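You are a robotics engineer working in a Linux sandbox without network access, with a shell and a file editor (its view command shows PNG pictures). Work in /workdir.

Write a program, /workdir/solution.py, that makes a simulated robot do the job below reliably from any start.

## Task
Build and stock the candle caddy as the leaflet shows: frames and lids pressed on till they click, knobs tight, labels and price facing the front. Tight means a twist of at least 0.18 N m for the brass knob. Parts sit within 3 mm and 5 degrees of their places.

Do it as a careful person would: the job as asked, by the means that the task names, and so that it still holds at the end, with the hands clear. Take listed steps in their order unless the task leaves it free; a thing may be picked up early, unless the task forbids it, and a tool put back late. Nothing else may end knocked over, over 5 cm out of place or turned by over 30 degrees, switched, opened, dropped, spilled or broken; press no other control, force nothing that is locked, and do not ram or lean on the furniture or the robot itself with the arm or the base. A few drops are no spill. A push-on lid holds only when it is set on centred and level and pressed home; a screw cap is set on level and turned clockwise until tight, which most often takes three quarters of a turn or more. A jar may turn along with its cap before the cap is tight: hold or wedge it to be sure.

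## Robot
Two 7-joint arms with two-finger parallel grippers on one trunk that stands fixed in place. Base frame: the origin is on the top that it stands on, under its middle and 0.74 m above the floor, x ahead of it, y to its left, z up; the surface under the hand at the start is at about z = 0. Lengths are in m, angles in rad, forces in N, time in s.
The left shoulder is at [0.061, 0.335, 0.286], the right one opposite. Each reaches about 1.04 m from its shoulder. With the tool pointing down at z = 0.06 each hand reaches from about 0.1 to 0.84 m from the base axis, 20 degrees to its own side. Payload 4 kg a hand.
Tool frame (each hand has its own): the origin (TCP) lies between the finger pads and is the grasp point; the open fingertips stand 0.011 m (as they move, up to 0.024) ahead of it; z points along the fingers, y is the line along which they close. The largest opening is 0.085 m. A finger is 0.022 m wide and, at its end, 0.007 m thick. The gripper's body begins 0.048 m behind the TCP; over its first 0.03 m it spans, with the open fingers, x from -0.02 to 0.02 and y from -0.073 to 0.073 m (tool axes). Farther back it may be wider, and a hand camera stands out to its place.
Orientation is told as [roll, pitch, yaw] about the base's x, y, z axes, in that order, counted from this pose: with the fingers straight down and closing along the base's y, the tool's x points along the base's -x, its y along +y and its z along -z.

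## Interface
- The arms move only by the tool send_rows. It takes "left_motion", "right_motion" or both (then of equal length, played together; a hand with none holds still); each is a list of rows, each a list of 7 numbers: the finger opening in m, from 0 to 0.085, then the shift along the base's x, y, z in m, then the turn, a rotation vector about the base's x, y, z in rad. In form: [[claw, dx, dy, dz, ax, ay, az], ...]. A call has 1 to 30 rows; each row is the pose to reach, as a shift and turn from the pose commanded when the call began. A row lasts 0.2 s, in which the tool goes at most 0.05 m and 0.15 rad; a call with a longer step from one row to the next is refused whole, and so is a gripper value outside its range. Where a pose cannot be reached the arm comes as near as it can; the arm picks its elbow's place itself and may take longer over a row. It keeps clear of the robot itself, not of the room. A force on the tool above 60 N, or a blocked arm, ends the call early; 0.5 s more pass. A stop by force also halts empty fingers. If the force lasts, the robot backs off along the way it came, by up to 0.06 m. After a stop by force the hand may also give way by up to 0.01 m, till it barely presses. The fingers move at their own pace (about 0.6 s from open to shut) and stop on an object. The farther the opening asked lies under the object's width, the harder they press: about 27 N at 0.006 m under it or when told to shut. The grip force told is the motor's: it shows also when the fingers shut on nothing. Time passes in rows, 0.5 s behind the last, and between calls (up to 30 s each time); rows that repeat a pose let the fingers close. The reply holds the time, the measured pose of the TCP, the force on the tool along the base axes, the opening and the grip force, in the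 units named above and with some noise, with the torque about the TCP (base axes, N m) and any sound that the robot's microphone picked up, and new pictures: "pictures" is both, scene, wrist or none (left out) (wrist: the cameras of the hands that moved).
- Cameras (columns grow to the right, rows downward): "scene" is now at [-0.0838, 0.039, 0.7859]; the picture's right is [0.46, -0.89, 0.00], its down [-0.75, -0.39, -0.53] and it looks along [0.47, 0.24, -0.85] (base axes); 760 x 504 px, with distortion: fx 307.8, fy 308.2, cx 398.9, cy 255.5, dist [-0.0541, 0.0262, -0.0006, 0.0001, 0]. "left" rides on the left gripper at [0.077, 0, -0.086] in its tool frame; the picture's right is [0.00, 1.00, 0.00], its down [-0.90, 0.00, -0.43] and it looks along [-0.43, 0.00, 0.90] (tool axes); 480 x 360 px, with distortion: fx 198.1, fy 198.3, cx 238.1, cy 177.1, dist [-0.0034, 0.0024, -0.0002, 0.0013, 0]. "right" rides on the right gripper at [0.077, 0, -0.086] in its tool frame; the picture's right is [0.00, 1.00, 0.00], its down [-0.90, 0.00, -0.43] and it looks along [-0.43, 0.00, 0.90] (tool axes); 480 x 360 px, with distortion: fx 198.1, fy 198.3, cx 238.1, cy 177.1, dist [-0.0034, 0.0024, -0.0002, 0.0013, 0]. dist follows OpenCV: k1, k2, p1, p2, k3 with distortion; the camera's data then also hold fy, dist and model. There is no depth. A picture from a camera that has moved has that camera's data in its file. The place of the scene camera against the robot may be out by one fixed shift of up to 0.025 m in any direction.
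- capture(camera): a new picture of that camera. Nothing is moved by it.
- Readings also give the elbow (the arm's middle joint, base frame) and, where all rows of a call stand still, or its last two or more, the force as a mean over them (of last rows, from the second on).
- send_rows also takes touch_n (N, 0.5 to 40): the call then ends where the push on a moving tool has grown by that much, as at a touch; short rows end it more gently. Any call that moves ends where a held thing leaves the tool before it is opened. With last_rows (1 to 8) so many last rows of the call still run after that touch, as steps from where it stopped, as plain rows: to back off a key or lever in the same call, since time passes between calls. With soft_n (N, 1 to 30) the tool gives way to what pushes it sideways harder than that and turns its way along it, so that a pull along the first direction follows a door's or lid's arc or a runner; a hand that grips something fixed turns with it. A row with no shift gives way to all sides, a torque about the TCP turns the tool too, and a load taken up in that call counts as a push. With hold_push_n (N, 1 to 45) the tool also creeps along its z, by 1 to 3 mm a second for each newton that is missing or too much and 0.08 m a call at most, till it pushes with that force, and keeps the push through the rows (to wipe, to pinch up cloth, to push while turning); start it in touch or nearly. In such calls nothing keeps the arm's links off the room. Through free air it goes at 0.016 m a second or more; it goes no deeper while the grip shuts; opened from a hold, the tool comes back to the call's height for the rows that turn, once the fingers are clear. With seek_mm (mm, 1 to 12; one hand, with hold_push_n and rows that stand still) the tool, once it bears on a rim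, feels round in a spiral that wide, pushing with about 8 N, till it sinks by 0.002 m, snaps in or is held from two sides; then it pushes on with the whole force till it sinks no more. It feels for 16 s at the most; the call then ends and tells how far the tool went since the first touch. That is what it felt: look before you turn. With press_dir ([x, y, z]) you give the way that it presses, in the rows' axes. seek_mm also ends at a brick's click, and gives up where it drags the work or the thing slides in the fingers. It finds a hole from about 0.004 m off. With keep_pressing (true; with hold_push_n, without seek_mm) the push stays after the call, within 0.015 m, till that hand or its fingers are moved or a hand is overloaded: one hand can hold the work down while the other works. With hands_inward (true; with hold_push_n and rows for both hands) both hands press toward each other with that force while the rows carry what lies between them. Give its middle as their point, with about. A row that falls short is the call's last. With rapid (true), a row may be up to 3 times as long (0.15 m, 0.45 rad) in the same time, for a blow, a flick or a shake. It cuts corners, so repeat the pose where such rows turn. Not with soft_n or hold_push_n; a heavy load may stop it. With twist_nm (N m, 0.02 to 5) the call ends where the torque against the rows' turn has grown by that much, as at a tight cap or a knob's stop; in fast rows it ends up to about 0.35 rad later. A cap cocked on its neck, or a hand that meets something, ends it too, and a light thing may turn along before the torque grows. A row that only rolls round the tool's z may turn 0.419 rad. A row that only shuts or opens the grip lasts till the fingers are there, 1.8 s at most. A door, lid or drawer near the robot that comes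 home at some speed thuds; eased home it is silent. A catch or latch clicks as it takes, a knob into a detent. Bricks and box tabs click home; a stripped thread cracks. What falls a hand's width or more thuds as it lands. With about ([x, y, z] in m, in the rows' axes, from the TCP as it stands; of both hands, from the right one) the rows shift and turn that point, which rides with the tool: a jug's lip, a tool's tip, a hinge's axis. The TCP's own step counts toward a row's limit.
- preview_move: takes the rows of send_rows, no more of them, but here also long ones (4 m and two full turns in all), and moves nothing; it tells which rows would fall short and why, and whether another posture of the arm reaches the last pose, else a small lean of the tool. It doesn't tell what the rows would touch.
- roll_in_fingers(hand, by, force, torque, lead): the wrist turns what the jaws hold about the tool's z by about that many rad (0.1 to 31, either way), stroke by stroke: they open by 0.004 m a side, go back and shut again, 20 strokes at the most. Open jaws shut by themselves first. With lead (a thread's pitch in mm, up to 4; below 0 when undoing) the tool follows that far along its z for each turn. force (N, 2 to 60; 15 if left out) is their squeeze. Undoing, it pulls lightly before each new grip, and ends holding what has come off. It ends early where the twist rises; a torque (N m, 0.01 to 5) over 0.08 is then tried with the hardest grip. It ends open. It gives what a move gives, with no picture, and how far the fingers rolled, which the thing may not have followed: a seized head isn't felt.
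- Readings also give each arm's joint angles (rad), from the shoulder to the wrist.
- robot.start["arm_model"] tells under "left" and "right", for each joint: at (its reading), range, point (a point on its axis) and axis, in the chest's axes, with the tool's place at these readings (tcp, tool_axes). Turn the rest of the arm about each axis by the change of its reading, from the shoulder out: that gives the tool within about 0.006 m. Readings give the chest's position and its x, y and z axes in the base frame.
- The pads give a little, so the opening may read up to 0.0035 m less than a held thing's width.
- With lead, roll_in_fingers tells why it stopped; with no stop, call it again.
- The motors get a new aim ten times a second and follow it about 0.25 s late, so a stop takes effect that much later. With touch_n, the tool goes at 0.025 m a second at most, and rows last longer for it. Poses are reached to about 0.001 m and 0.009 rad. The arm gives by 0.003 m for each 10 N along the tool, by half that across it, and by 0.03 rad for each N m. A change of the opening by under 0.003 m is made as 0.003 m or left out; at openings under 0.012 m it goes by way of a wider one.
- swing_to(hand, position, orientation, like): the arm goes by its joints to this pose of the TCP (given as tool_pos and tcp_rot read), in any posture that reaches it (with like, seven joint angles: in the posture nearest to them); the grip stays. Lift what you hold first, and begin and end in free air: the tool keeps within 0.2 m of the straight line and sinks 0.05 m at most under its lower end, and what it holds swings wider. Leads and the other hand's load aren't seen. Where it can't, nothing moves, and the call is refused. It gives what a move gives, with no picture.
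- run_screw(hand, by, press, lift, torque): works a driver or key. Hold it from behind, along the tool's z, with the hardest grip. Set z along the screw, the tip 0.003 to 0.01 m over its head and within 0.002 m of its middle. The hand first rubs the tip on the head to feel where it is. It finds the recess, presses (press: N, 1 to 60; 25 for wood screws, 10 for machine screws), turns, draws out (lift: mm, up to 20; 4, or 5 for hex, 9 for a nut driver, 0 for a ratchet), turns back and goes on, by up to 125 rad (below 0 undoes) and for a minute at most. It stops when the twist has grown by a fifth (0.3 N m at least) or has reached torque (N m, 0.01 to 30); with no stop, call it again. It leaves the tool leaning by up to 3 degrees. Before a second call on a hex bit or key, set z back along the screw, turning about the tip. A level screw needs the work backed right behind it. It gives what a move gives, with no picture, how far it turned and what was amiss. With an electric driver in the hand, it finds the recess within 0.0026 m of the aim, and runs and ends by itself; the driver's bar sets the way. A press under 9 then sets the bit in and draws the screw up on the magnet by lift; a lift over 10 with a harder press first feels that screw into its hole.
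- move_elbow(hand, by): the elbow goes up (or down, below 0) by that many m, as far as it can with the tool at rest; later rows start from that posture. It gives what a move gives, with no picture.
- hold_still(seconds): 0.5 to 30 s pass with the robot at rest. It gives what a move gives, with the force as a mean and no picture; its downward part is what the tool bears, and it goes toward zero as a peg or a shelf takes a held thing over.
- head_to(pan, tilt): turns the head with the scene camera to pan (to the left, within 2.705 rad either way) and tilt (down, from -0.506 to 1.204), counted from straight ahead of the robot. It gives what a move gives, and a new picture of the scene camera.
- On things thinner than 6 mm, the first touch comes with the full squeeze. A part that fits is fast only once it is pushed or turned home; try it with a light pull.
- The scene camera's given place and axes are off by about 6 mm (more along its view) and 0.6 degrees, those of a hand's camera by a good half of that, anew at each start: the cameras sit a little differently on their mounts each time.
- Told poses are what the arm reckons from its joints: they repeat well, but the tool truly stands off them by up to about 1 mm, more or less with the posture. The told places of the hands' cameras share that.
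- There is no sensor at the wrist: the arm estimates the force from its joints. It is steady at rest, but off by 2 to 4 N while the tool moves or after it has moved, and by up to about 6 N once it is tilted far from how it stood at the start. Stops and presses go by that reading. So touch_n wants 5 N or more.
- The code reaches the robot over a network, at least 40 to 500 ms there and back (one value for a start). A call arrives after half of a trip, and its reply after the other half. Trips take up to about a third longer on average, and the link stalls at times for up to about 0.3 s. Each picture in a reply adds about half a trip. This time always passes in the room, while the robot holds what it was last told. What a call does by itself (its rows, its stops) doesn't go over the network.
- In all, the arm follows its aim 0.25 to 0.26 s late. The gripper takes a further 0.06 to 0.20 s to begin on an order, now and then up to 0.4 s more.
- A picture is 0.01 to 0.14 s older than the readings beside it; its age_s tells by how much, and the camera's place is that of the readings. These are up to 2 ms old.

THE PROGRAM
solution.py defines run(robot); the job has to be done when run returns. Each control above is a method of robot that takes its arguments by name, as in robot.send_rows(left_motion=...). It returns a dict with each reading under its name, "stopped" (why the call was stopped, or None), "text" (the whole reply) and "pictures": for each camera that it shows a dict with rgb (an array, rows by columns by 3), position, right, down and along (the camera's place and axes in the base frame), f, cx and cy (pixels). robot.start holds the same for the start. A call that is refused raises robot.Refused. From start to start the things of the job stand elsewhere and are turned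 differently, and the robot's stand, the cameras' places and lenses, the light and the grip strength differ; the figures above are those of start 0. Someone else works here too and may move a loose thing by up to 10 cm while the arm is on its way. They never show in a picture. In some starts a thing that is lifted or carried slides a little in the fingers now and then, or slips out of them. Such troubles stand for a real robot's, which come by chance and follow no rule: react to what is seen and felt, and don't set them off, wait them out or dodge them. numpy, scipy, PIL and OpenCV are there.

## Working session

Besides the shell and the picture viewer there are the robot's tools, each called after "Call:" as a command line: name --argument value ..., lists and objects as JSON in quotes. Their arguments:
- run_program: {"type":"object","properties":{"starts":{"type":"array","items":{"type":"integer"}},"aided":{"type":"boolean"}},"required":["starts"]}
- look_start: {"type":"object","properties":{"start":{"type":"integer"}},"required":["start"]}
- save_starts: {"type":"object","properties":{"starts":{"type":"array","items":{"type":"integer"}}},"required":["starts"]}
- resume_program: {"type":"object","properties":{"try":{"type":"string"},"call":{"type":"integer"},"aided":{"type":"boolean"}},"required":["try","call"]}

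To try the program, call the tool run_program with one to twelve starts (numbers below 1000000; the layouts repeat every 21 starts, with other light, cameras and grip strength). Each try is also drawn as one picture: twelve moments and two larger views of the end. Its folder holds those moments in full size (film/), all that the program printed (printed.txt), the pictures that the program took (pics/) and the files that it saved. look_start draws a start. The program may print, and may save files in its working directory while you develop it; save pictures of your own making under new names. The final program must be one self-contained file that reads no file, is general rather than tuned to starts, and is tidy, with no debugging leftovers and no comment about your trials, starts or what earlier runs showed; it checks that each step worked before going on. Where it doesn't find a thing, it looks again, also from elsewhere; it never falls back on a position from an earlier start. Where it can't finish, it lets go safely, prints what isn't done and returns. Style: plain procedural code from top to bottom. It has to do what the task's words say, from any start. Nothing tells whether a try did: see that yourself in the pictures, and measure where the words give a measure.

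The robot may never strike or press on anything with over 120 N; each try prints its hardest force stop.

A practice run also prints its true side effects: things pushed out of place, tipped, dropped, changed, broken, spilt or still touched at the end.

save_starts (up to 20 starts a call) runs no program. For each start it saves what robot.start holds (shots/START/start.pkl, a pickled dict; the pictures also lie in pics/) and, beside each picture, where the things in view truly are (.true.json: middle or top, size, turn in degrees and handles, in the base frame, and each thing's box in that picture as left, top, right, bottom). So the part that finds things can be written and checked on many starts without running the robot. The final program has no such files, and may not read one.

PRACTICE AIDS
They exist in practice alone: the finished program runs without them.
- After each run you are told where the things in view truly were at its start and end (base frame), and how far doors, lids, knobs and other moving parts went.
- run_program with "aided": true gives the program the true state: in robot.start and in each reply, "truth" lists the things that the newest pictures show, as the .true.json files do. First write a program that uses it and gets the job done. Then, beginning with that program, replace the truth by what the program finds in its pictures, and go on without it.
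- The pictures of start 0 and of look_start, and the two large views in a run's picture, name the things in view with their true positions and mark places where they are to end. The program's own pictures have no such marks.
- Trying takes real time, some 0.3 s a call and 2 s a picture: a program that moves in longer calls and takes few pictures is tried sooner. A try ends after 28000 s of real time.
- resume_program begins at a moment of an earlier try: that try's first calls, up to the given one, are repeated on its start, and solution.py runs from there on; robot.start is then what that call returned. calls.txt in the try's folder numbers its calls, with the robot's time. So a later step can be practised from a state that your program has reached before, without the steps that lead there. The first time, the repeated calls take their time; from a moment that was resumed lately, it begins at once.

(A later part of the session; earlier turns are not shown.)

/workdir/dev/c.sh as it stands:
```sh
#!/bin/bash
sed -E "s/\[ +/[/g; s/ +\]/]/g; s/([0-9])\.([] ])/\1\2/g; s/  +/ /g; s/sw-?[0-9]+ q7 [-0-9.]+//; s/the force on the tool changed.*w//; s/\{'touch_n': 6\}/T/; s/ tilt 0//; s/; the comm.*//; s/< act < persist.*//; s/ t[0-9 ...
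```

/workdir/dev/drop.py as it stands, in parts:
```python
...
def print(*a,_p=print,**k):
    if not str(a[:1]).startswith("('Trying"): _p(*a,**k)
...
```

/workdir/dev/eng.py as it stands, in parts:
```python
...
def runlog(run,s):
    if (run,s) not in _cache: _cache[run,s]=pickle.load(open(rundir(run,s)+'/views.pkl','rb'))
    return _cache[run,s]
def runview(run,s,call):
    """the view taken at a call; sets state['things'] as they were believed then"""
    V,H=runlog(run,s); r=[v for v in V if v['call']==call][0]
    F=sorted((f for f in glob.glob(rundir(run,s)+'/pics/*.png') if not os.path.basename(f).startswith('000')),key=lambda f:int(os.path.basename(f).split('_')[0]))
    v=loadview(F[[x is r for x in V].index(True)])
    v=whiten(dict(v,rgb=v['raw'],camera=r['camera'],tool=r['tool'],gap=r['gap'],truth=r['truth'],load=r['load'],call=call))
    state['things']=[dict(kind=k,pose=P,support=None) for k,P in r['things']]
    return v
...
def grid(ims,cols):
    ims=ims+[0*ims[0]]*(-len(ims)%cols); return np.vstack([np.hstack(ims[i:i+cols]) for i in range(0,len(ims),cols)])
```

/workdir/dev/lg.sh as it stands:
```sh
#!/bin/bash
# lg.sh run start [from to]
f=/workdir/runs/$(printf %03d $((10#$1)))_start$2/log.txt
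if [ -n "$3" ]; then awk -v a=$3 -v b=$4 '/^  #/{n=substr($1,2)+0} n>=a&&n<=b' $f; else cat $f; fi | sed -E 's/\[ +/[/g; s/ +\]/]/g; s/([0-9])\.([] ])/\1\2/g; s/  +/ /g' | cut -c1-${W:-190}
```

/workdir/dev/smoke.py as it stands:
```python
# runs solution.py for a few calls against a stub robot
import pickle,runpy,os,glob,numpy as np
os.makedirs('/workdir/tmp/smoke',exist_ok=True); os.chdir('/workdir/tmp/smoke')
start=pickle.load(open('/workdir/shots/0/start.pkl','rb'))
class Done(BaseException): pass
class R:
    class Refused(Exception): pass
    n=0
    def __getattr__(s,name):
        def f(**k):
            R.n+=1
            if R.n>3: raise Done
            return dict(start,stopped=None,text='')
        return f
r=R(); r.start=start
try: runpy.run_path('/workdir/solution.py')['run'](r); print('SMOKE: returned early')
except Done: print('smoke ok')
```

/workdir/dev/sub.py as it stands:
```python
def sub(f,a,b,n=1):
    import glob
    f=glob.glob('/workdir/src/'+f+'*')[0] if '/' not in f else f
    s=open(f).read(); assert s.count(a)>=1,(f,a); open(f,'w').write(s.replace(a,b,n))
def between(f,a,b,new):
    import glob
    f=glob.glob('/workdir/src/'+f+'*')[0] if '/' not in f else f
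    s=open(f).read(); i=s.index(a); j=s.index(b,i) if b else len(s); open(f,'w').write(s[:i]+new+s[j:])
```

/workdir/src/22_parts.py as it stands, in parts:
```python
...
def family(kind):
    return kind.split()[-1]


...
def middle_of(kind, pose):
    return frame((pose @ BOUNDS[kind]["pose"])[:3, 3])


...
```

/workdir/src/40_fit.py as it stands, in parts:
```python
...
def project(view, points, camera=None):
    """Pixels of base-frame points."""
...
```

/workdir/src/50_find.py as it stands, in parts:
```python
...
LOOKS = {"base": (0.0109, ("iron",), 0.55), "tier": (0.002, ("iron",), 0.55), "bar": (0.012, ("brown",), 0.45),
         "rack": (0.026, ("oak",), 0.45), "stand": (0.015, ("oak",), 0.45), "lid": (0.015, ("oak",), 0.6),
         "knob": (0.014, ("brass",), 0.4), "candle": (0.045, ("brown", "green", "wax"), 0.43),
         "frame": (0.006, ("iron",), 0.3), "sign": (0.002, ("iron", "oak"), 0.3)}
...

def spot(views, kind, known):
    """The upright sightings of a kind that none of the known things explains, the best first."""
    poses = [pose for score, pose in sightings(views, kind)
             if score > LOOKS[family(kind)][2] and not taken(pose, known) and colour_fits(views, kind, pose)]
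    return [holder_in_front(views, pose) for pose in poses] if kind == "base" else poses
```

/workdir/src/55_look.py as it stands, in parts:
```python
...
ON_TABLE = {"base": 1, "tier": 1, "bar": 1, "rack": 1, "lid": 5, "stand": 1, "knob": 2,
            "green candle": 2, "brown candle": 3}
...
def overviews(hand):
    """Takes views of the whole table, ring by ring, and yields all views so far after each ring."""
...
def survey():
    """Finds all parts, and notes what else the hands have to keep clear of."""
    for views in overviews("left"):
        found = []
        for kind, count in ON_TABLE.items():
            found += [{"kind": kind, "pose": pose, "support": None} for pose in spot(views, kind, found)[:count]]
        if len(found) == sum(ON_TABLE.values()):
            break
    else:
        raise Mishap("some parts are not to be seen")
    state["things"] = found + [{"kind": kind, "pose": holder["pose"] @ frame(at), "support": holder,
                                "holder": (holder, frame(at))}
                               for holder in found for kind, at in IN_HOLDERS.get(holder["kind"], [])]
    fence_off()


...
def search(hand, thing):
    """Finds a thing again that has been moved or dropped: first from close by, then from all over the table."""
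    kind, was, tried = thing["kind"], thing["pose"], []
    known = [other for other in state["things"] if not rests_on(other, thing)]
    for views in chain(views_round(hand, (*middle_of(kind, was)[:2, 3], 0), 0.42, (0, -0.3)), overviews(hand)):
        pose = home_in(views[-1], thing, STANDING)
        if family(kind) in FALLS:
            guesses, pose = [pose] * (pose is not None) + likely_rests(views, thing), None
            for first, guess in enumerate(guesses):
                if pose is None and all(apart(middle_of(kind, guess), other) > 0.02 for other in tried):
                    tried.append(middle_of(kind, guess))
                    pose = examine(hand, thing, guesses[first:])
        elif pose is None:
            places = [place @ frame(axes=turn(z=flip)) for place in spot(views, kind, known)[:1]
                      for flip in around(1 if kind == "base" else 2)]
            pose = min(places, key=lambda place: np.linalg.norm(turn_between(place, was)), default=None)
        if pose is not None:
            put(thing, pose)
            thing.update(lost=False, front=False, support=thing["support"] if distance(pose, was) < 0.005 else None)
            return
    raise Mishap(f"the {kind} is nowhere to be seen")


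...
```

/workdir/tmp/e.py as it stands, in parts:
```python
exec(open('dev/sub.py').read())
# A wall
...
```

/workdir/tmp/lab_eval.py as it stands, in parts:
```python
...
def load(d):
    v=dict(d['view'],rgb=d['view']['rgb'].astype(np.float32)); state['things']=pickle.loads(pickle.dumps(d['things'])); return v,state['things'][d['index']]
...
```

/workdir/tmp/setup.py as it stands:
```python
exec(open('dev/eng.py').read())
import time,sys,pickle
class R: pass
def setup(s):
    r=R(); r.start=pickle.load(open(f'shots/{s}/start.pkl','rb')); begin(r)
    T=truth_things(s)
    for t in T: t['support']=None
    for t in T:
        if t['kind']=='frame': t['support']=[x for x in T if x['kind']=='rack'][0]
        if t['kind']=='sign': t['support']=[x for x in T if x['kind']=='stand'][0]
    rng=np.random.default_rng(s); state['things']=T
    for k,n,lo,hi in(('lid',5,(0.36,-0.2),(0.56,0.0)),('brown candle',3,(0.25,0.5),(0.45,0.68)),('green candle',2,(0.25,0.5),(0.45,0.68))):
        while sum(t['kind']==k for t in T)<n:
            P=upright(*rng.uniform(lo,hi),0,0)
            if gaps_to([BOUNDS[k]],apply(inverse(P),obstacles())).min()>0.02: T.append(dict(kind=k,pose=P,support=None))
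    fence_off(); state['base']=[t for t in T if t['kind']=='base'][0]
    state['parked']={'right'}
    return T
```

```bash
cd /workdir; python3 - <<'P'
exec(open('dev/sub.py').read())
sub('50','''def spot(views, kind, known):''','''def spot(views, kind, known, strictness):''')
sub('50','''             if score > LOOKS[family(kind)][2] and not''','''             if score > strictness * LOOKS[family(kind)][2] and not''')
sub('55','''    for views in overviews("left"):
        found = []
        for kind, count in ON_TABLE.items():
            found += [{"kind": kind, "pose": pose, "support": None} for pose in spot(views, kind, found)[:count]]''','''    for strictness, views in zip((1, 0.8, 0.6), overviews("left")):
        found = []
        for kind, count in ON_TABLE.items():
            found += [{"kind": kind, "pose": pose, "support": None}
                      for pose in spot(views, kind, found, strictness)[:count]]''')
sub('55','spot(views, kind, known)[:1]','spot(views, kind, known, 0.8)[:1]')
P
for x in "63 118 177" "67 117 173" "70 115 172" "71 125 181" "73 116 174"; do set -- $x; echo "-- $1"; dev/lg.sh 38 $1 $2 $3 | grep -E "examin|TRUE" | sed -E 's/ +/ /g' | cut -c1-170 | head -6; done; cat > tmp/ex.py <<'P'
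exec(open('tmp/setup.py').read())
# ex.py run:start:call ... : crops of the three views of the examine that ended at call
ims=[]
for a in sys.argv[1:]:
    run,s,call=map(int,a.split(':'))
    V,H=runlog(run,s); h=[h for h in H if 'guesses' in h and h['call']>=call][0]
    P=middle_of(h['full'][h['index']]['kind'],h['guesses'][0])[:3,3]
    for r in [v for v in V if v['call']<=h['call']][-3:]:
        v=runview(run,s,r['call']); x,y=project(v,P).astype(int); im=cv2.copyMakeBorder(np.clip(v['rgb']*200,0,255).astype(np.uint8),200,200,200,200,0); B=int(os.environ.get('B',40))
        ims.append(cv2.resize(im[y+200-B:y+200+B,x+200-B:x+200+B],(200,200),interpolation=cv2.INTER_CUBIC))
cv2.imwrite('tmp/o.png',grid(ims,6)[...,::-1])
P
python3 tmp/ex.py 38:63:118 38:67:117 38:70:115 38:71:125 38:73:116
```

```text
-- 63
-- 67
-- 70
-- 71
-- 73
```

View /workdir/tmp/o.png

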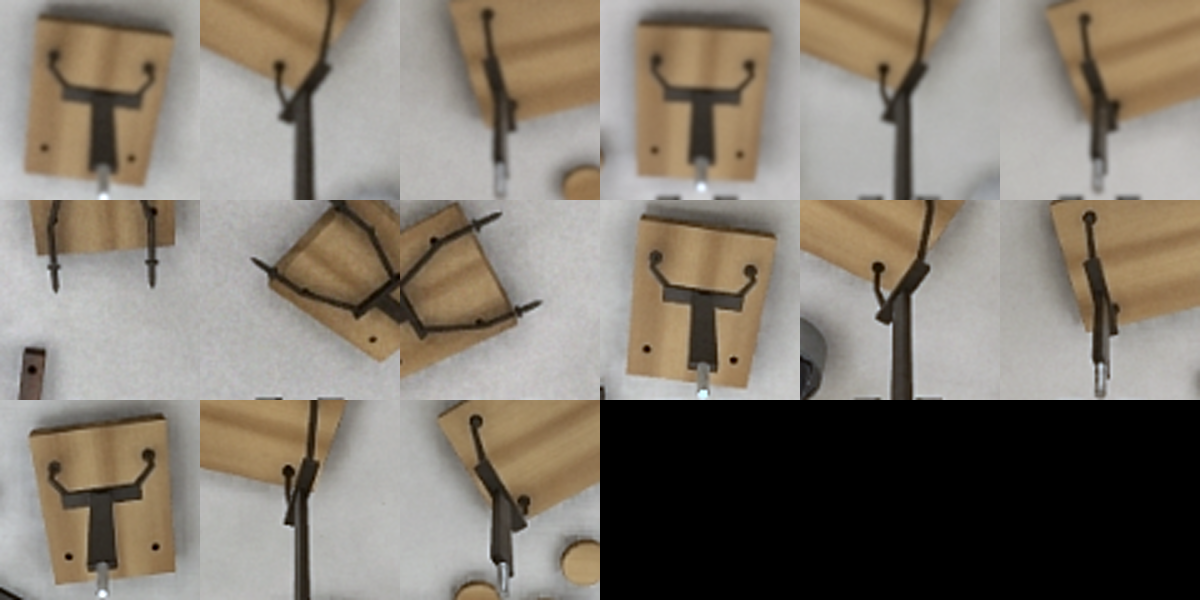

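```bash
cd /workdir; cat > tmp/lost.py <<'P'
exec(open('tmp/setup.py').read())
# lost.py run:start:call ... : the first search views after a call, cropped round the lost thing's last place
ims=[]
for a in sys.argv[1:]:
    run,s,call=map(int,a.split(':'))
    V,H=runlog(run,s); h=[h for h in H if h['call']>call][0]; t=h['full'][h['index']]; P=t['pose'][:3,3]*(1,1,0)
    for r in [v for v in V if v['call']>call][:int(os.environ.get('N',1))]:
        v=runview(run,s,r['call']); x,y=project(v,P).astype(int); im=cv2.copyMakeBorder(np.clip(v['rgb']*200,0,255).astype(np.uint8),200,200,200,200,0); B=int(os.environ.get('B',70))
        ims.append(cv2.resize(im[y+200-B:y+200+B,x+200-B:x+200+B],(300,300),interpolation=cv2.INTER_CUBIC))
cv2.imwrite('tmp/o.png',grid(ims,5)[...,::-1])
P
python3 tmp/lost.py 38:63:118 38:67:117 38:70:115 38:71:125 38:73:116 38:64:344 38:65:1480 38:71:891 38:72:279 38:73:896; dev/lg.sh 38 63 118 135 | dev/c.sh
```

```text
 #118 l 1 p[402 -21.2 79.1] F[-0 0 0] gap40.7  J0.9,0.1
!!! MISHAP ('the lid has slipped out',) call 118 glide < rise < fetch < take_up < bring < install 
 #120 l 3 p[401.9 -21.7 128.8] F[-0 1 -1] gap40.7  J0.9,0.1
 - search
 #121 l 7 p[464.2 -46.5 308.9] F[-0 -0 0] gap40.7  J0.8,0.1
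 fit@123 lid NONE q0.00 n0 x21 moved [0 0 0] [0 0 0] at [401.9 -20.8 0] ERR -126.1 29.2 0.0 yaw 0.0
 #124 l 7 p[439.2 -7.2 308.6] F[-1 0 1] gap40.7  J0.9,0.3
 #125 l 10 p[401.7 46.2 308.7] F[-1 -1 1] gap40.7  J1.1,0.6
 fit@127 lid NONE q0.00 n0 x21 moved [0 0 0] [0 0 0] at [401.9 -20.8 0] ERR -126.1 29.2 0.0 yaw 0.0
 #128 l 21 p[375.5 -27.5 308.8] F[-0 -1 0] gap40.7  J0.9,0.0
 #129 l 12 p[354.6 -68.1 308.5] F[-1 1 -0] gap40.7  J0.8,-0.3
 fit@131 lid NONE q0.00 n0 x21 moved [0 0 0] [0 0 0] at [401.9 -20.8 0] ERR -126.1 29.2 0.0 yaw 0.0
 #132 l 7 p[444.1 34.9 400.1] F[-0 0 -2] gap40.7  J0.6,-0.1
 #133 l 7 p[520.6 254.9 399.7] F[-2 1 0] gap40.7  J0.2,0.1
 #134 l 7 p[484.1 474.9 400.2] F[-1 0 -1] gap40.7  J-0.1,0.4
 #135 l 11 p[249.8 703.6 399.6] F[-0 0 -0] gap40.7  J-0.5,0.8
```

View /workdir/tmp/o.png

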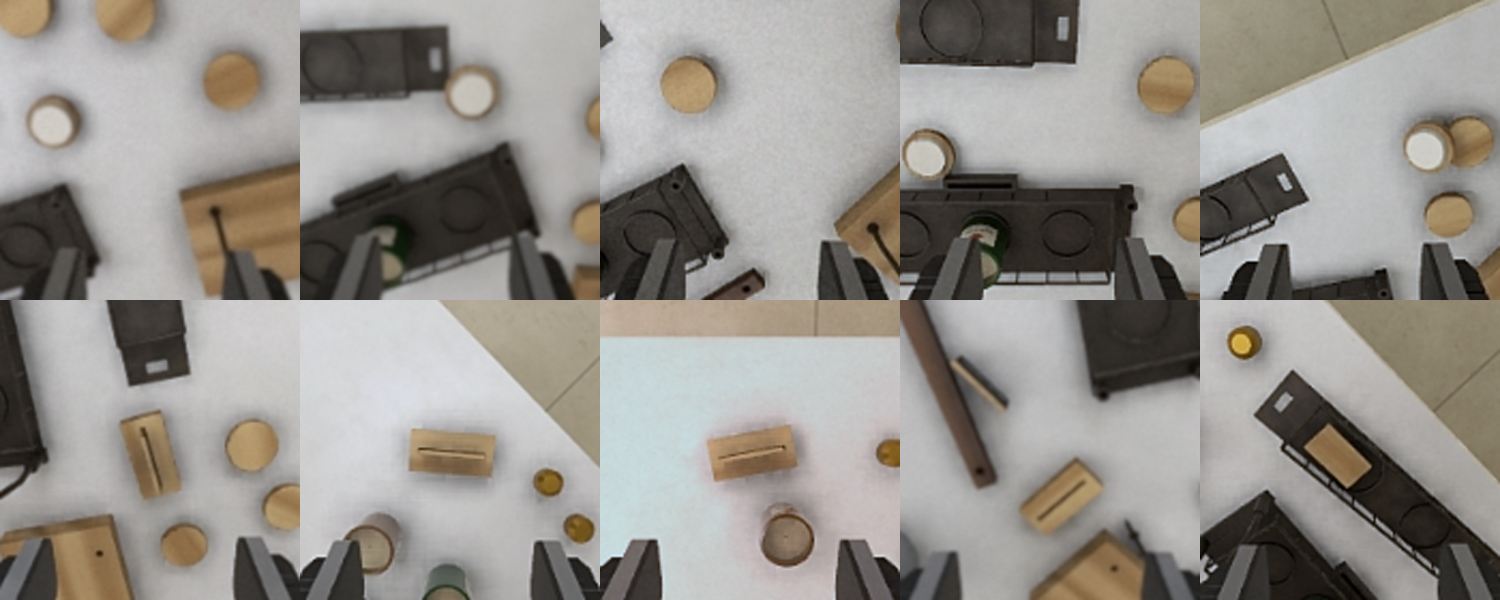

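```bash
cd /workdir; for x in "64 344 407" "65 1480 1558" "71 891 970" "75 353 470"; do set -- $x; echo "-- $1"; awk -v a=$2 -v b=$3 '/^  #/{split($1,c,"#"); n=c[2]+0} n>=a&&n<=b' runs/038_start$1/log.txt | grep -E "examin|TRUE|fit@.*sign" | sed -E 's/ +/ /g; s/\[ /[/g' | cut -c1-150 | head -5; done; python3 - <<'P'
import pickle
for s,c,n in((64,350,'sign'),(65,1490,'sign'),(71,900,'sign'),(70,160,'lid'),(65,200,'frame'),(68,200,'frame'),(70,760,'frame'),(72,230,'frame')):
    V,H=pickle.load(open(f'runs/038_start{s}/views.pkl','rb'))
    T=[t for v in V if c-5<v['call']<c+20 for t in v['truth'] if n in t['name']]
    print(s,{(tuple(t['centre']),t['tilt'],t['yaw']) for t in T})
P
dev/lg.sh 38 68 190 252 | dev/c.sh | cut -c1-110 | tail -22;  B=110 python3 tmp/lost.py 38:65:191 38:68:190 38:70:753 38:72:218 38:75:195
```

```text
-- 64
 fit@352 sign NONE q0.00 n0 x19 moved [0. 0. 0.] [0. 0. 0.] at [414.9 27.3 6. ] ERR -0.1 0.3 -0.0 yaw -0.3 tilt 0
 fit@356 sign NONE q0.00 n0 x19 moved [0. 0. 0.] [0. 0. 0.] at [414.9 27.3 6. ] ERR -0.1 0.3 -0.0 yaw -0.3 tilt 0
 fit@361 sign NONE q0.00 n0 x19 moved [0. 0. 0.] [0. 0. 0.] at [414.9 27.3 6. ] ERR -0.1 0.3 -0.0 yaw -0.3 tilt 0
 fit@379 sign NONE q0.00 n0 x19 moved [0. 0. 0.] [0. 0. 0.] at [414.9 27.3 6. ] ERR -0.1 0.3 -0.0 yaw -0.3 tilt 0
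 fit@391 sign NONE q0.00 n0 x19 moved [0. 0. 0.] [0. 0. 0.] at [414.9 27.3 6. ] ERR -0.1 0.3 -0.0 yaw -0.3 tilt 0
-- 65
 fit@1486 sign NONE q0.00 n0 x19 moved [0. 0. 0.] [0. 0. 0.] at [542.4 654. 6. ] ERR -0.6 1.0 -0.0 yaw -0.3 tilt 0
 fit@1492 sign NONE q0.00 n0 x19 moved [0. 0. 0.] [0. 0. 0.] at [542.4 654. 6. ] ERR -0.6 1.0 -0.0 yaw -0.3 tilt 0
 fit@1500 sign NONE q0.00 n0 x19 moved [0. 0. 0.] [0. 0. 0.] at [542.4 654. 6. ] ERR -0.6 1.0 -0.0 yaw -0.3 tilt 0
 fit@1518 sign NONE q0.00 n0 x19 moved [0. 0. 0.] [0. 0. 0.] at [542.4 654. 6. ] ERR -0.6 1.0 -0.0 yaw -0.3 tilt 0
 fit@1530 sign NONE q0.00 n0 x19 moved [0. 0. 0.] [0. 0. 0.] at [542.4 654. 6. ] ERR -0.6 1.0 -0.0 yaw -0.3 tilt 0
-- 71
 fit@897 sign NONE q0.00 n0 x19 moved [0. 0. 0.] [0. 0. 0.] at [527. 695.5 6. ] ERR 1.0 -0.5 -0.0 yaw -0.1 tilt 0
 fit@903 sign NONE q0.00 n0 x19 moved [0. 0. 0.] [0. 0. 0.] at [527. 695.5 6. ] ERR 1.0 -0.5 -0.0 yaw -0.1 tilt 0
 fit@912 sign q0.77 n27 x19 moved [-11. -12.8 -0. ] [-0. 0. 76.] at [541.7 687.1 6. ] ERR 15.7 -8.9 -0.0 yaw 4.2 tilt 0
 - examine sign 1 [541.7 687.1 6. ] [-0. -0. 105.2]
 examined@925 (0, 0) q0.46 n63 -> None 25s
-- 75
 fit@359 sign NONE q0.00 n0 x19 moved [0. 0. 0.] [0. 0. 0.] at [568.8 687.6 6. ] ERR -0.2 0.6 -0.0 yaw -0.8 tilt 0
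 fit@364 sign NONE q0.00 n0 x19 moved [0. 0. 0.] [0. 0. 0.] at [568.8 687.6 6. ] ERR -0.2 0.6 -0.0 yaw -0.8 tilt 0
 fit@371 sign q1.00 n16 x19 moved [-1.8 17.2 -0. ] [-0. -0. 25.] at [553.3 679.9 6. ] ERR -15.7 -7.1 -0.0 yaw 0.7 tilt 0
 - examine sign 1 [553.3 679.9 6. ] [-0. 0. 111.7]
 examined@385 (0, 0) q0.45 n72 -> None 21s
64 {((0.415, 0.027, 0.023), 0, 83.0)}
65 {((0.543, 0.653, 0.023), 0, 130.0)}
71 {((0.526, 0.696, 0.023), 0, 101.0)}
70 {((0.543, -0.188, 0.009), 0, 95.0), ((0.482, 0.182, 0.009), 180, 7.0), ((0.568, -0.063, 0.009), 0, 49.0), ((0.491, 0.05, 0.009), 0, 94.0)}
65 {((0.018, -0.075, 0.029), 103, 99.0), ((0.361, 0.065, 0.137), 0, 89.0)}
68 {((0.408, 0.073, 0.137), 0, 100.0), ((0.048, 0.05, 0.006), 91, -16.0)}
70 {((0.291, -0.136, 0.034), 93, -64.0), ((0.373, 0.094, 0.137), 0, 94.0)}
72 {((0.389, 0.363, 0.137), 0, -100.0), ((0.333, -0.171, 0.006), 91, -82.0)}
 examined@234 (1, 0) q0.09 n44 -> None 23s
 - examine frame 1 [-85 167.7 6] [44.6 90 0]
 #235 l 10 p[106.3 37.1 224.1] F[-1 -2 -1] gap8.9  J0.9,-0.3
 #238 l 7 p[106.7 122.4 223.6] F[-1 -2 -0] gap8.9  J0.7,-0.2
 #241 l 5 p[114.1 85.5 380.3] F[-2 -0 -0] gap8.9  J0.7,-0.2
 #242 l swing_to p[-122.9 91.8 379.8] F[0 1 -1] gap8.9  J2.0,-0.2
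 #243 l 7 p[-99 123.2 223.9] F[-1 1 -1] gap8.9  J2.1,-0.4
 examined@245 (1, 0) q0.10 n53 -> None 44s
 #246 l 7 p[-137.3 67.6 393.7] F[0 -0 1] gap8.9  J2.1,-0.3
 #247 l 7 p[-263.3 -130 308.7] F[-1 1 -1] gap8.9  J2.3,0.2
 #248 l 7 p[-98.8 -158.3 334.1] F[0 -0 -0] gap8.9  J2.5,1.8
 TEXT ["left hand out of reach, approached as far as the arm can: row 5 (row 5: the arm would meet the robot's
 #249 l 5 p[-264.1 -129.9 308.8] F[-0 0 1] gap8.9  J2.6,1.3
!!! MISHAP ('the left hand fell short',) call 249 follow < travel < views_round < search < recover < persist
 - search
 #250 l 7 p[-126.9 -153.4 314.4] F[-3 -1 -1] gap8.9  J2.6,1.7
 TEXT ["left hand out of reach, approached as far as the arm can: row 5 (row 5: the arm would meet the robot's
 #251 l 5 p[-263.7 -129.7 308.6] F[1 -1 2] gap8.9  J2.6,1.3
!!! MISHAP ('the left hand fell short',) call 251 follow < travel < views_round < search < recover < persist
 - search
 #252 l 7 p[-150.7 -152.8 344.8] F[0 1 -1] gap8.9  J2.5,1.6
 TEXT ["left hand out of reach, approached as far as the arm can: row 5 (row 5: the arm would meet the robot's
```

View /workdir/tmp/o.png

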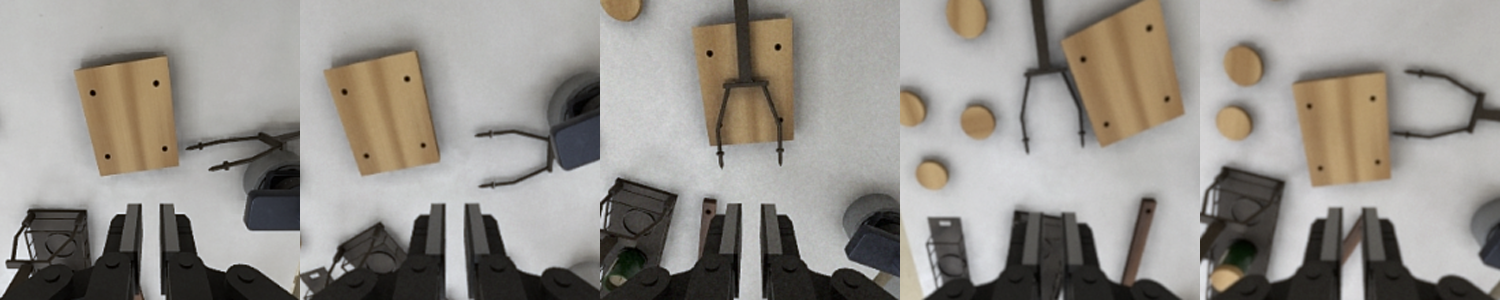

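```bash
cd /workdir; wc -l src/*; cat dev/mk.sh; cat src/10_head* src/20_solids* src/22_parts*
```

```text
   92 src/10_head.py
   33 src/20_solids.py
  127 src/22_parts.py
  341 src/30_arms.py
  184 src/40_fit.py
   87 src/45_pose.py
  100 src/50_find.py
  270 src/55_look.py
  132 src/60_plan.py
  160 src/70_handle.py
  260 src/80_steps.py
   57 src/90_run.py
 1843 total
#!/bin/bash
# mk.sh: final build; mk.sh log [experiment file]: with logging
cd /workdir
if [ -n "$1" ]; then cat src/*.py dev/log.py $2 > solution.py; else cat src/*.py > solution.py; fi
python3 -m py_compile solution.py && (python3 -m pyflakes solution.py 2>/dev/null | head)
(cd tmp && python3 -c "import runpy; runpy.run_path('../solution.py')")
python3 dev/smoke.py 2>&1 | tail -3
"""Builds and stocks the candle caddy."""
from collections import namedtuple
from itertools import chain, islice, product

import cv2
import numpy as np
from numpy.linalg import inv as inverse
from scipy.ndimage import gaussian_filter1d
from scipy.spatial.transform import Rotation

PI = np.pi
DOWN = np.diag([-1.0, 1.0, -1.0])      # tool axes with the fingers straight down

# What the program knows while it runs; filled in by run().
state = {}


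class Mishap(Exception):
    """Something went wrong; the step has to be begun again."""


# ---------------------------------------------------------------- geometry

def frame(at=(0, 0, 0), axes=np.eye(3)):
    pose = np.eye(4)
    pose[:3, :3], pose[:3, 3] = axes, at
    return pose


def turn(x=0.0, y=0.0, z=0.0):
    return Rotation.from_rotvec([x, y, z]).as_matrix()


def upright(x, y, z, yaw):
    return frame((x, y, z), turn(z=yaw))


def apply(pose, points):
    return np.asarray(points, float) @ pose[:3, :3].T + pose[:3, 3]


def yaw_of(pose):
    return np.arctan2(pose[1, 0] - pose[0, 1], pose[0, 0] + pose[1, 1])


def lean_of(pose):
    return np.arccos(np.clip(pose[2, 2], -1, 1))


def is_tipped(*poses):
    return max(lean_of(pose) for pose in poses) > 0.3


def wrap(angle):
    return (angle + PI) % (2 * PI) - PI


def unit(vector):
    return vector / np.linalg.norm(vector, axis=-1, keepdims=True)


def turn_between(a, b):
    """Rotation vector, in base axes, that takes the axes of pose a to those of pose b."""
    return Rotation.from_matrix(b[:3, :3] @ a[:3, :3].T).as_rotvec()


def distance(a, b):
    return np.linalg.norm(a[:3, 3] - b[:3, 3])


def difference(a, b):
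    """The distance between two poses, or their turn as the way of a point 0.1 m out, whichever is more."""
    return max(distance(a, b), 0.1 * np.linalg.norm(turn_between(a, b)))


def apart(a, b):
    """The level distance between two poses."""
    return np.linalg.norm(a[:2, 3] - b[:2, 3])


def shifted(pose, by):
    return frame(pose[:3, 3] + by, pose[:3, :3])


def above(pose, height):
    return shifted(pose, (0, 0, height))


def around(count):
    return np.arange(count) * 2 * PI / count


# ---------------------------------------------------------------- shapes of the parts

# Colours as shares of the table's colour. Nothing is measured against "unknown".
PAINTS = {"table": (1.0, 1.0, 1.0), "iron": (0.29, 0.28, 0.27), "hole": (0.08, 0.08, 0.08),
          "oak": (0.88, 0.72, 0.48), "walnut": (0.52, 0.35, 0.28), "brass": (0.72, 0.52, 0.1),
          "brown": (0.33, 0.22, 0.13), "green": (0.24, 0.32, 0.23), "wax": (0.6, 0.55, 0.45),
          "label": (0.92, 0.9, 0.84), "steel": (0.6, 0.6, 0.6), "slate": (0.17, 0.17, 0.17),
          "unknown": (0.0, 0.0, 0.0)}
PAINT_INDEX = {name: i for i, name in enumerate(PAINTS)}
COLOURS = np.array(list(PAINTS.values()))


def block(x, y, z, paint):
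    """A box given by its three ranges."""
    ranges = np.array([x, y, z], float)
    return {"pose": frame(ranges.mean(1)), "half": np.abs(ranges[:, 1] - ranges[:, 0]) / 2,
            "round": False, "bore": 0.0, "paint": PAINT_INDEX[paint]}


def rod(a, b, radius, paint, bore=0.0):
    """A cylinder from a to b, a tube if it has a bore."""
    a, b = np.array(a, float), np.array(b, float)
    z = unit(b - a)
    x = unit(np.cross((0, 1, 0) if abs(z[1]) < 0.9 else (1, 0, 0), z))
    return {"pose": frame((a + b) / 2, np.column_stack([x, np.cross(z, x), z])),
            "half": np.array([radius, radius, np.linalg.norm(b - a) / 2]),
            "round": True, "bore": bore, "paint": PAINT_INDEX[paint]}


def disc(x, y, z, radius, paint, bore=0.0):
    return rod((x, y, z[0]), (x, y, z[1]), radius, paint, bore)



def fence(half_x, half_y, foot, top):
    """A rail on balusters round a tray."""
    solids = []
    for side in (-1, 1):
        solids += [rod((-half_x, side * half_y, top), (half_x, side * half_y, top), 0.0018, "iron"),
                   rod((side * half_x, -half_y, top), (side * half_x, half_y, top), 0.0018, "iron")]
        solids += [disc(x, side * half_y, (foot, top), 0.0008, "iron") for x in np.linspace(-half_x, half_x, 9)]
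    return solids


def jar(colour):
    """A candle; its glossy side mirrors the table, so only rim and wax show their edges."""
    return [disc(0, 0, (0.0476, 0.0625), 0.0235, colour, bore=0.0204), disc(0, 0, (0, 0.0484), 0.0205, "wax"),
            disc(0, 0, (0, 0.0612), 0.0236, "unknown", bore=0.0233)]


def label(colour):
    """A candle's label and the glass round it: skins that reach by an arc to either side of the front."""
    return [dict(disc(0, 0, (0.022, 0.0525), 0.0238, "label"), arc=0.762),
            dict(disc(0, 0, (0.008, 0.0605), 0.0237, colour), arc=1.15)]


# Each part stands on z = 0 of its own frame. The caddy's length is x, and its front faces -y.
SIDES = (-1, 1)
POST_X, POST_Y = 0.145, 0.042
SHAPES = {
    "base": [block((-0.14, 0.14), (-0.05, 0.05), (0.010, 0.0117), "iron"),
             block((-0.0358, 0.0358), (-0.064, -0.05), (0.004, 0.018), "iron"),
             block((-0.0315, 0.0315), (-0.0606, -0.0546), (0.0179, 0.01805), "hole")]
    + fence(0.128, 0.047, 0.0117, 0.0347)
    + [block((i * 0.138, i * 0.152), (-0.05, 0.05), (0, 0.011), "iron") for i in SIDES]
    + [disc(i * POST_X, j * POST_Y, (0.011, 0.036), 0.0062, "iron") for i in SIDES for j in SIDES]
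    + [disc(i * POST_X, j * POST_Y, (0.0359, 0.03605), 0.0032, "hole") for i in SIDES for j in SIDES],
    "tier": [block((-0.1403, 0.1403), (-0.029, 0.029), (0, 0.003), "iron")]
    + fence(0.1206, 0.028, 0.003, 0.025)
    + [block((i * 0.1497, i * 0.158), (-0.029, 0.029), (0, 0.003), "iron") for i in SIDES]
    + [block((i * 0.13, i * 0.155), (j * 0.0097, j * 0.0288), (0, 0.003), "iron") for i in SIDES for j in SIDES],
    "frame": [block((-0.003, 0.003), (-0.008, 0.008), (0.1155, 0.2225), "iron"),
              block((-0.006, 0.006), (-0.029, 0.029), (0.110, 0.1157), "iron"),
              disc(0, 0, (0.2225, 0.25), 0.003, "steel")]
    + [disc(0, j * POST_Y, (0, 0.057), 0.0026, "iron") for j in SIDES]
    + [disc(0, j * POST_Y, (0.022, 0.0257), 0.0056, "iron") for j in SIDES]
    + [rod((0, j * POST_Y, 0.057), (0, j * 0.0225, 0.110), 0.0026, "iron") for j in SIDES],
    "bar": [block((-0.163, 0.163), (-0.0109, 0.0109), (0, 0.0158), "walnut")]
    + [disc(i * POST_X, 0, (0.0157, 0.01585), 0.0049, "hole") for i in SIDES],
    "brown candle": jar("brown"),
    "green candle": jar("green"),
    "lid": [disc(0, 0, (0.007, 0.0158), 0.0245, "oak"), disc(0, 0, (0.0158, 0.017), 0.0233, "oak"),
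            disc(0, 0, (0, 0.007), 0.019, "unknown")],
    "knob": [disc(0, 0, (0, 0.019), 0.0125, "brass"), disc(0, 0, (0.019, 0.024), 0.0083, "brass")],
    "sign": [block((-0.03, 0.03), (-0.002, 0.002), (0, 0.0346), "oak"),
             block((-0.03, 0.03), (-0.0021, -0.002), (0, 0.0346), "slate")],
    "stand": [block((-0.0398, 0.0398), (-0.0198, 0.0198), (0, 0.0176), "oak")],
    "rack": [block((-0.073, 0.073), (-0.06, 0.06), (0, 0.028), "oak")],
}


def family(kind):
    return kind.split()[-1]


def is_round(kind):
    return all(solid["round"] for solid in SHAPES[kind])


def tip_of(gap):
    """How far the fingertips stand ahead of the tool point."""
    return 0.011 + 0.013 * (1 - min(gap / 0.085, 1) ** 2.3)


def hand_solids(gap):
    """Fingers, linkage, body, wrist and camera, in the tool's frame."""
    tip, inner = tip_of(gap), gap / 2
    solids = [disc(0, 0, (-0.15, -0.078), 0.04, "unknown"), disc(0, 0, (-0.35, -0.14), 0.047, "unknown"),
              block((-0.02, 0.02), (-0.064 - gap / 9, 0.064 + gap / 9), (-0.1, -0.048), "unknown"),
              block((0.03, 0.1), (-0.05, 0.05), (-0.14, -0.09), "unknown")]
    for side in SIDES:
        solids += [block((-0.011, 0.011), (side * inner, side * (inner + 0.008)), (tip - 0.02, tip), "unknown"),
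                   block((-0.012, 0.012), (side * inner, side * (inner + 0.015)), (tip - 0.04, tip - 0.018), "unknown"),
                   block((-0.02, 0.02), (side * (inner - 0.004), side * (inner + 0.03)), (-0.05, tip - 0.038), "unknown")]
    return solids


def surface_points(solids, spacing=0.007):
    """Points spread over the surfaces of solids."""
    clouds = []
    for solid in solids:
        half = solid["half"]
        grid = np.stack(np.meshgrid(*(np.linspace(-1, 1, int(2 * h / spacing) + 2) for h in half)), -1).reshape(-1, 3)
        grid = grid[np.abs(grid).max(1) == 1]
        if solid["round"]:
            grid[:, :2] *= np.abs(grid[:, :2]).max(1, keepdims=True) / (np.hypot(grid[:, :1], grid[:, 1:2]) + 1e-9)
        clouds.append(apply(solid["pose"], grid * half))
    cloud = np.vstack(clouds)
    return cloud[np.unique(np.round(cloud / 0.003), axis=0, return_index=True)[1]]


def bounds_of(points):
    return block(*zip(points.min(0), points.max(0)), "unknown")


def gaps_to(solids, points):
    """How far each point lies from the nearest of some solids; below zero inside one."""
    gaps = np.full(len(points), np.inf)
    for solid in solids:
        local = np.abs(apply(inverse(solid["pose"]), points))
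        if solid["round"]:
            beyond = np.column_stack([np.hypot(local[:, 0], local[:, 1]), local[:, 2]]) - solid["half"][1:]
        else:
            beyond = local - solid["half"]
        gaps = np.minimum(gaps, np.linalg.norm(np.maximum(beyond, 0), axis=1) + np.minimum(beyond.max(1), 0))
    return gaps


SURFACES = {kind: surface_points(solids) for kind, solids in SHAPES.items()}
BOUNDS = {kind: bounds_of(points) for kind, points in SURFACES.items()}


def middle_of(kind, pose):
    return frame((pose @ BOUNDS[kind]["pose"])[:3, 3])


def resting(kind, axes):
    """The pose of a part that rests on the table with its axes turned so, and its middle over the origin."""
    points = SURFACES[kind] @ axes.T
    return frame((*-(points.min(0) + points.max(0))[:2] / 2, -points[:, 2].min()), axes)
```

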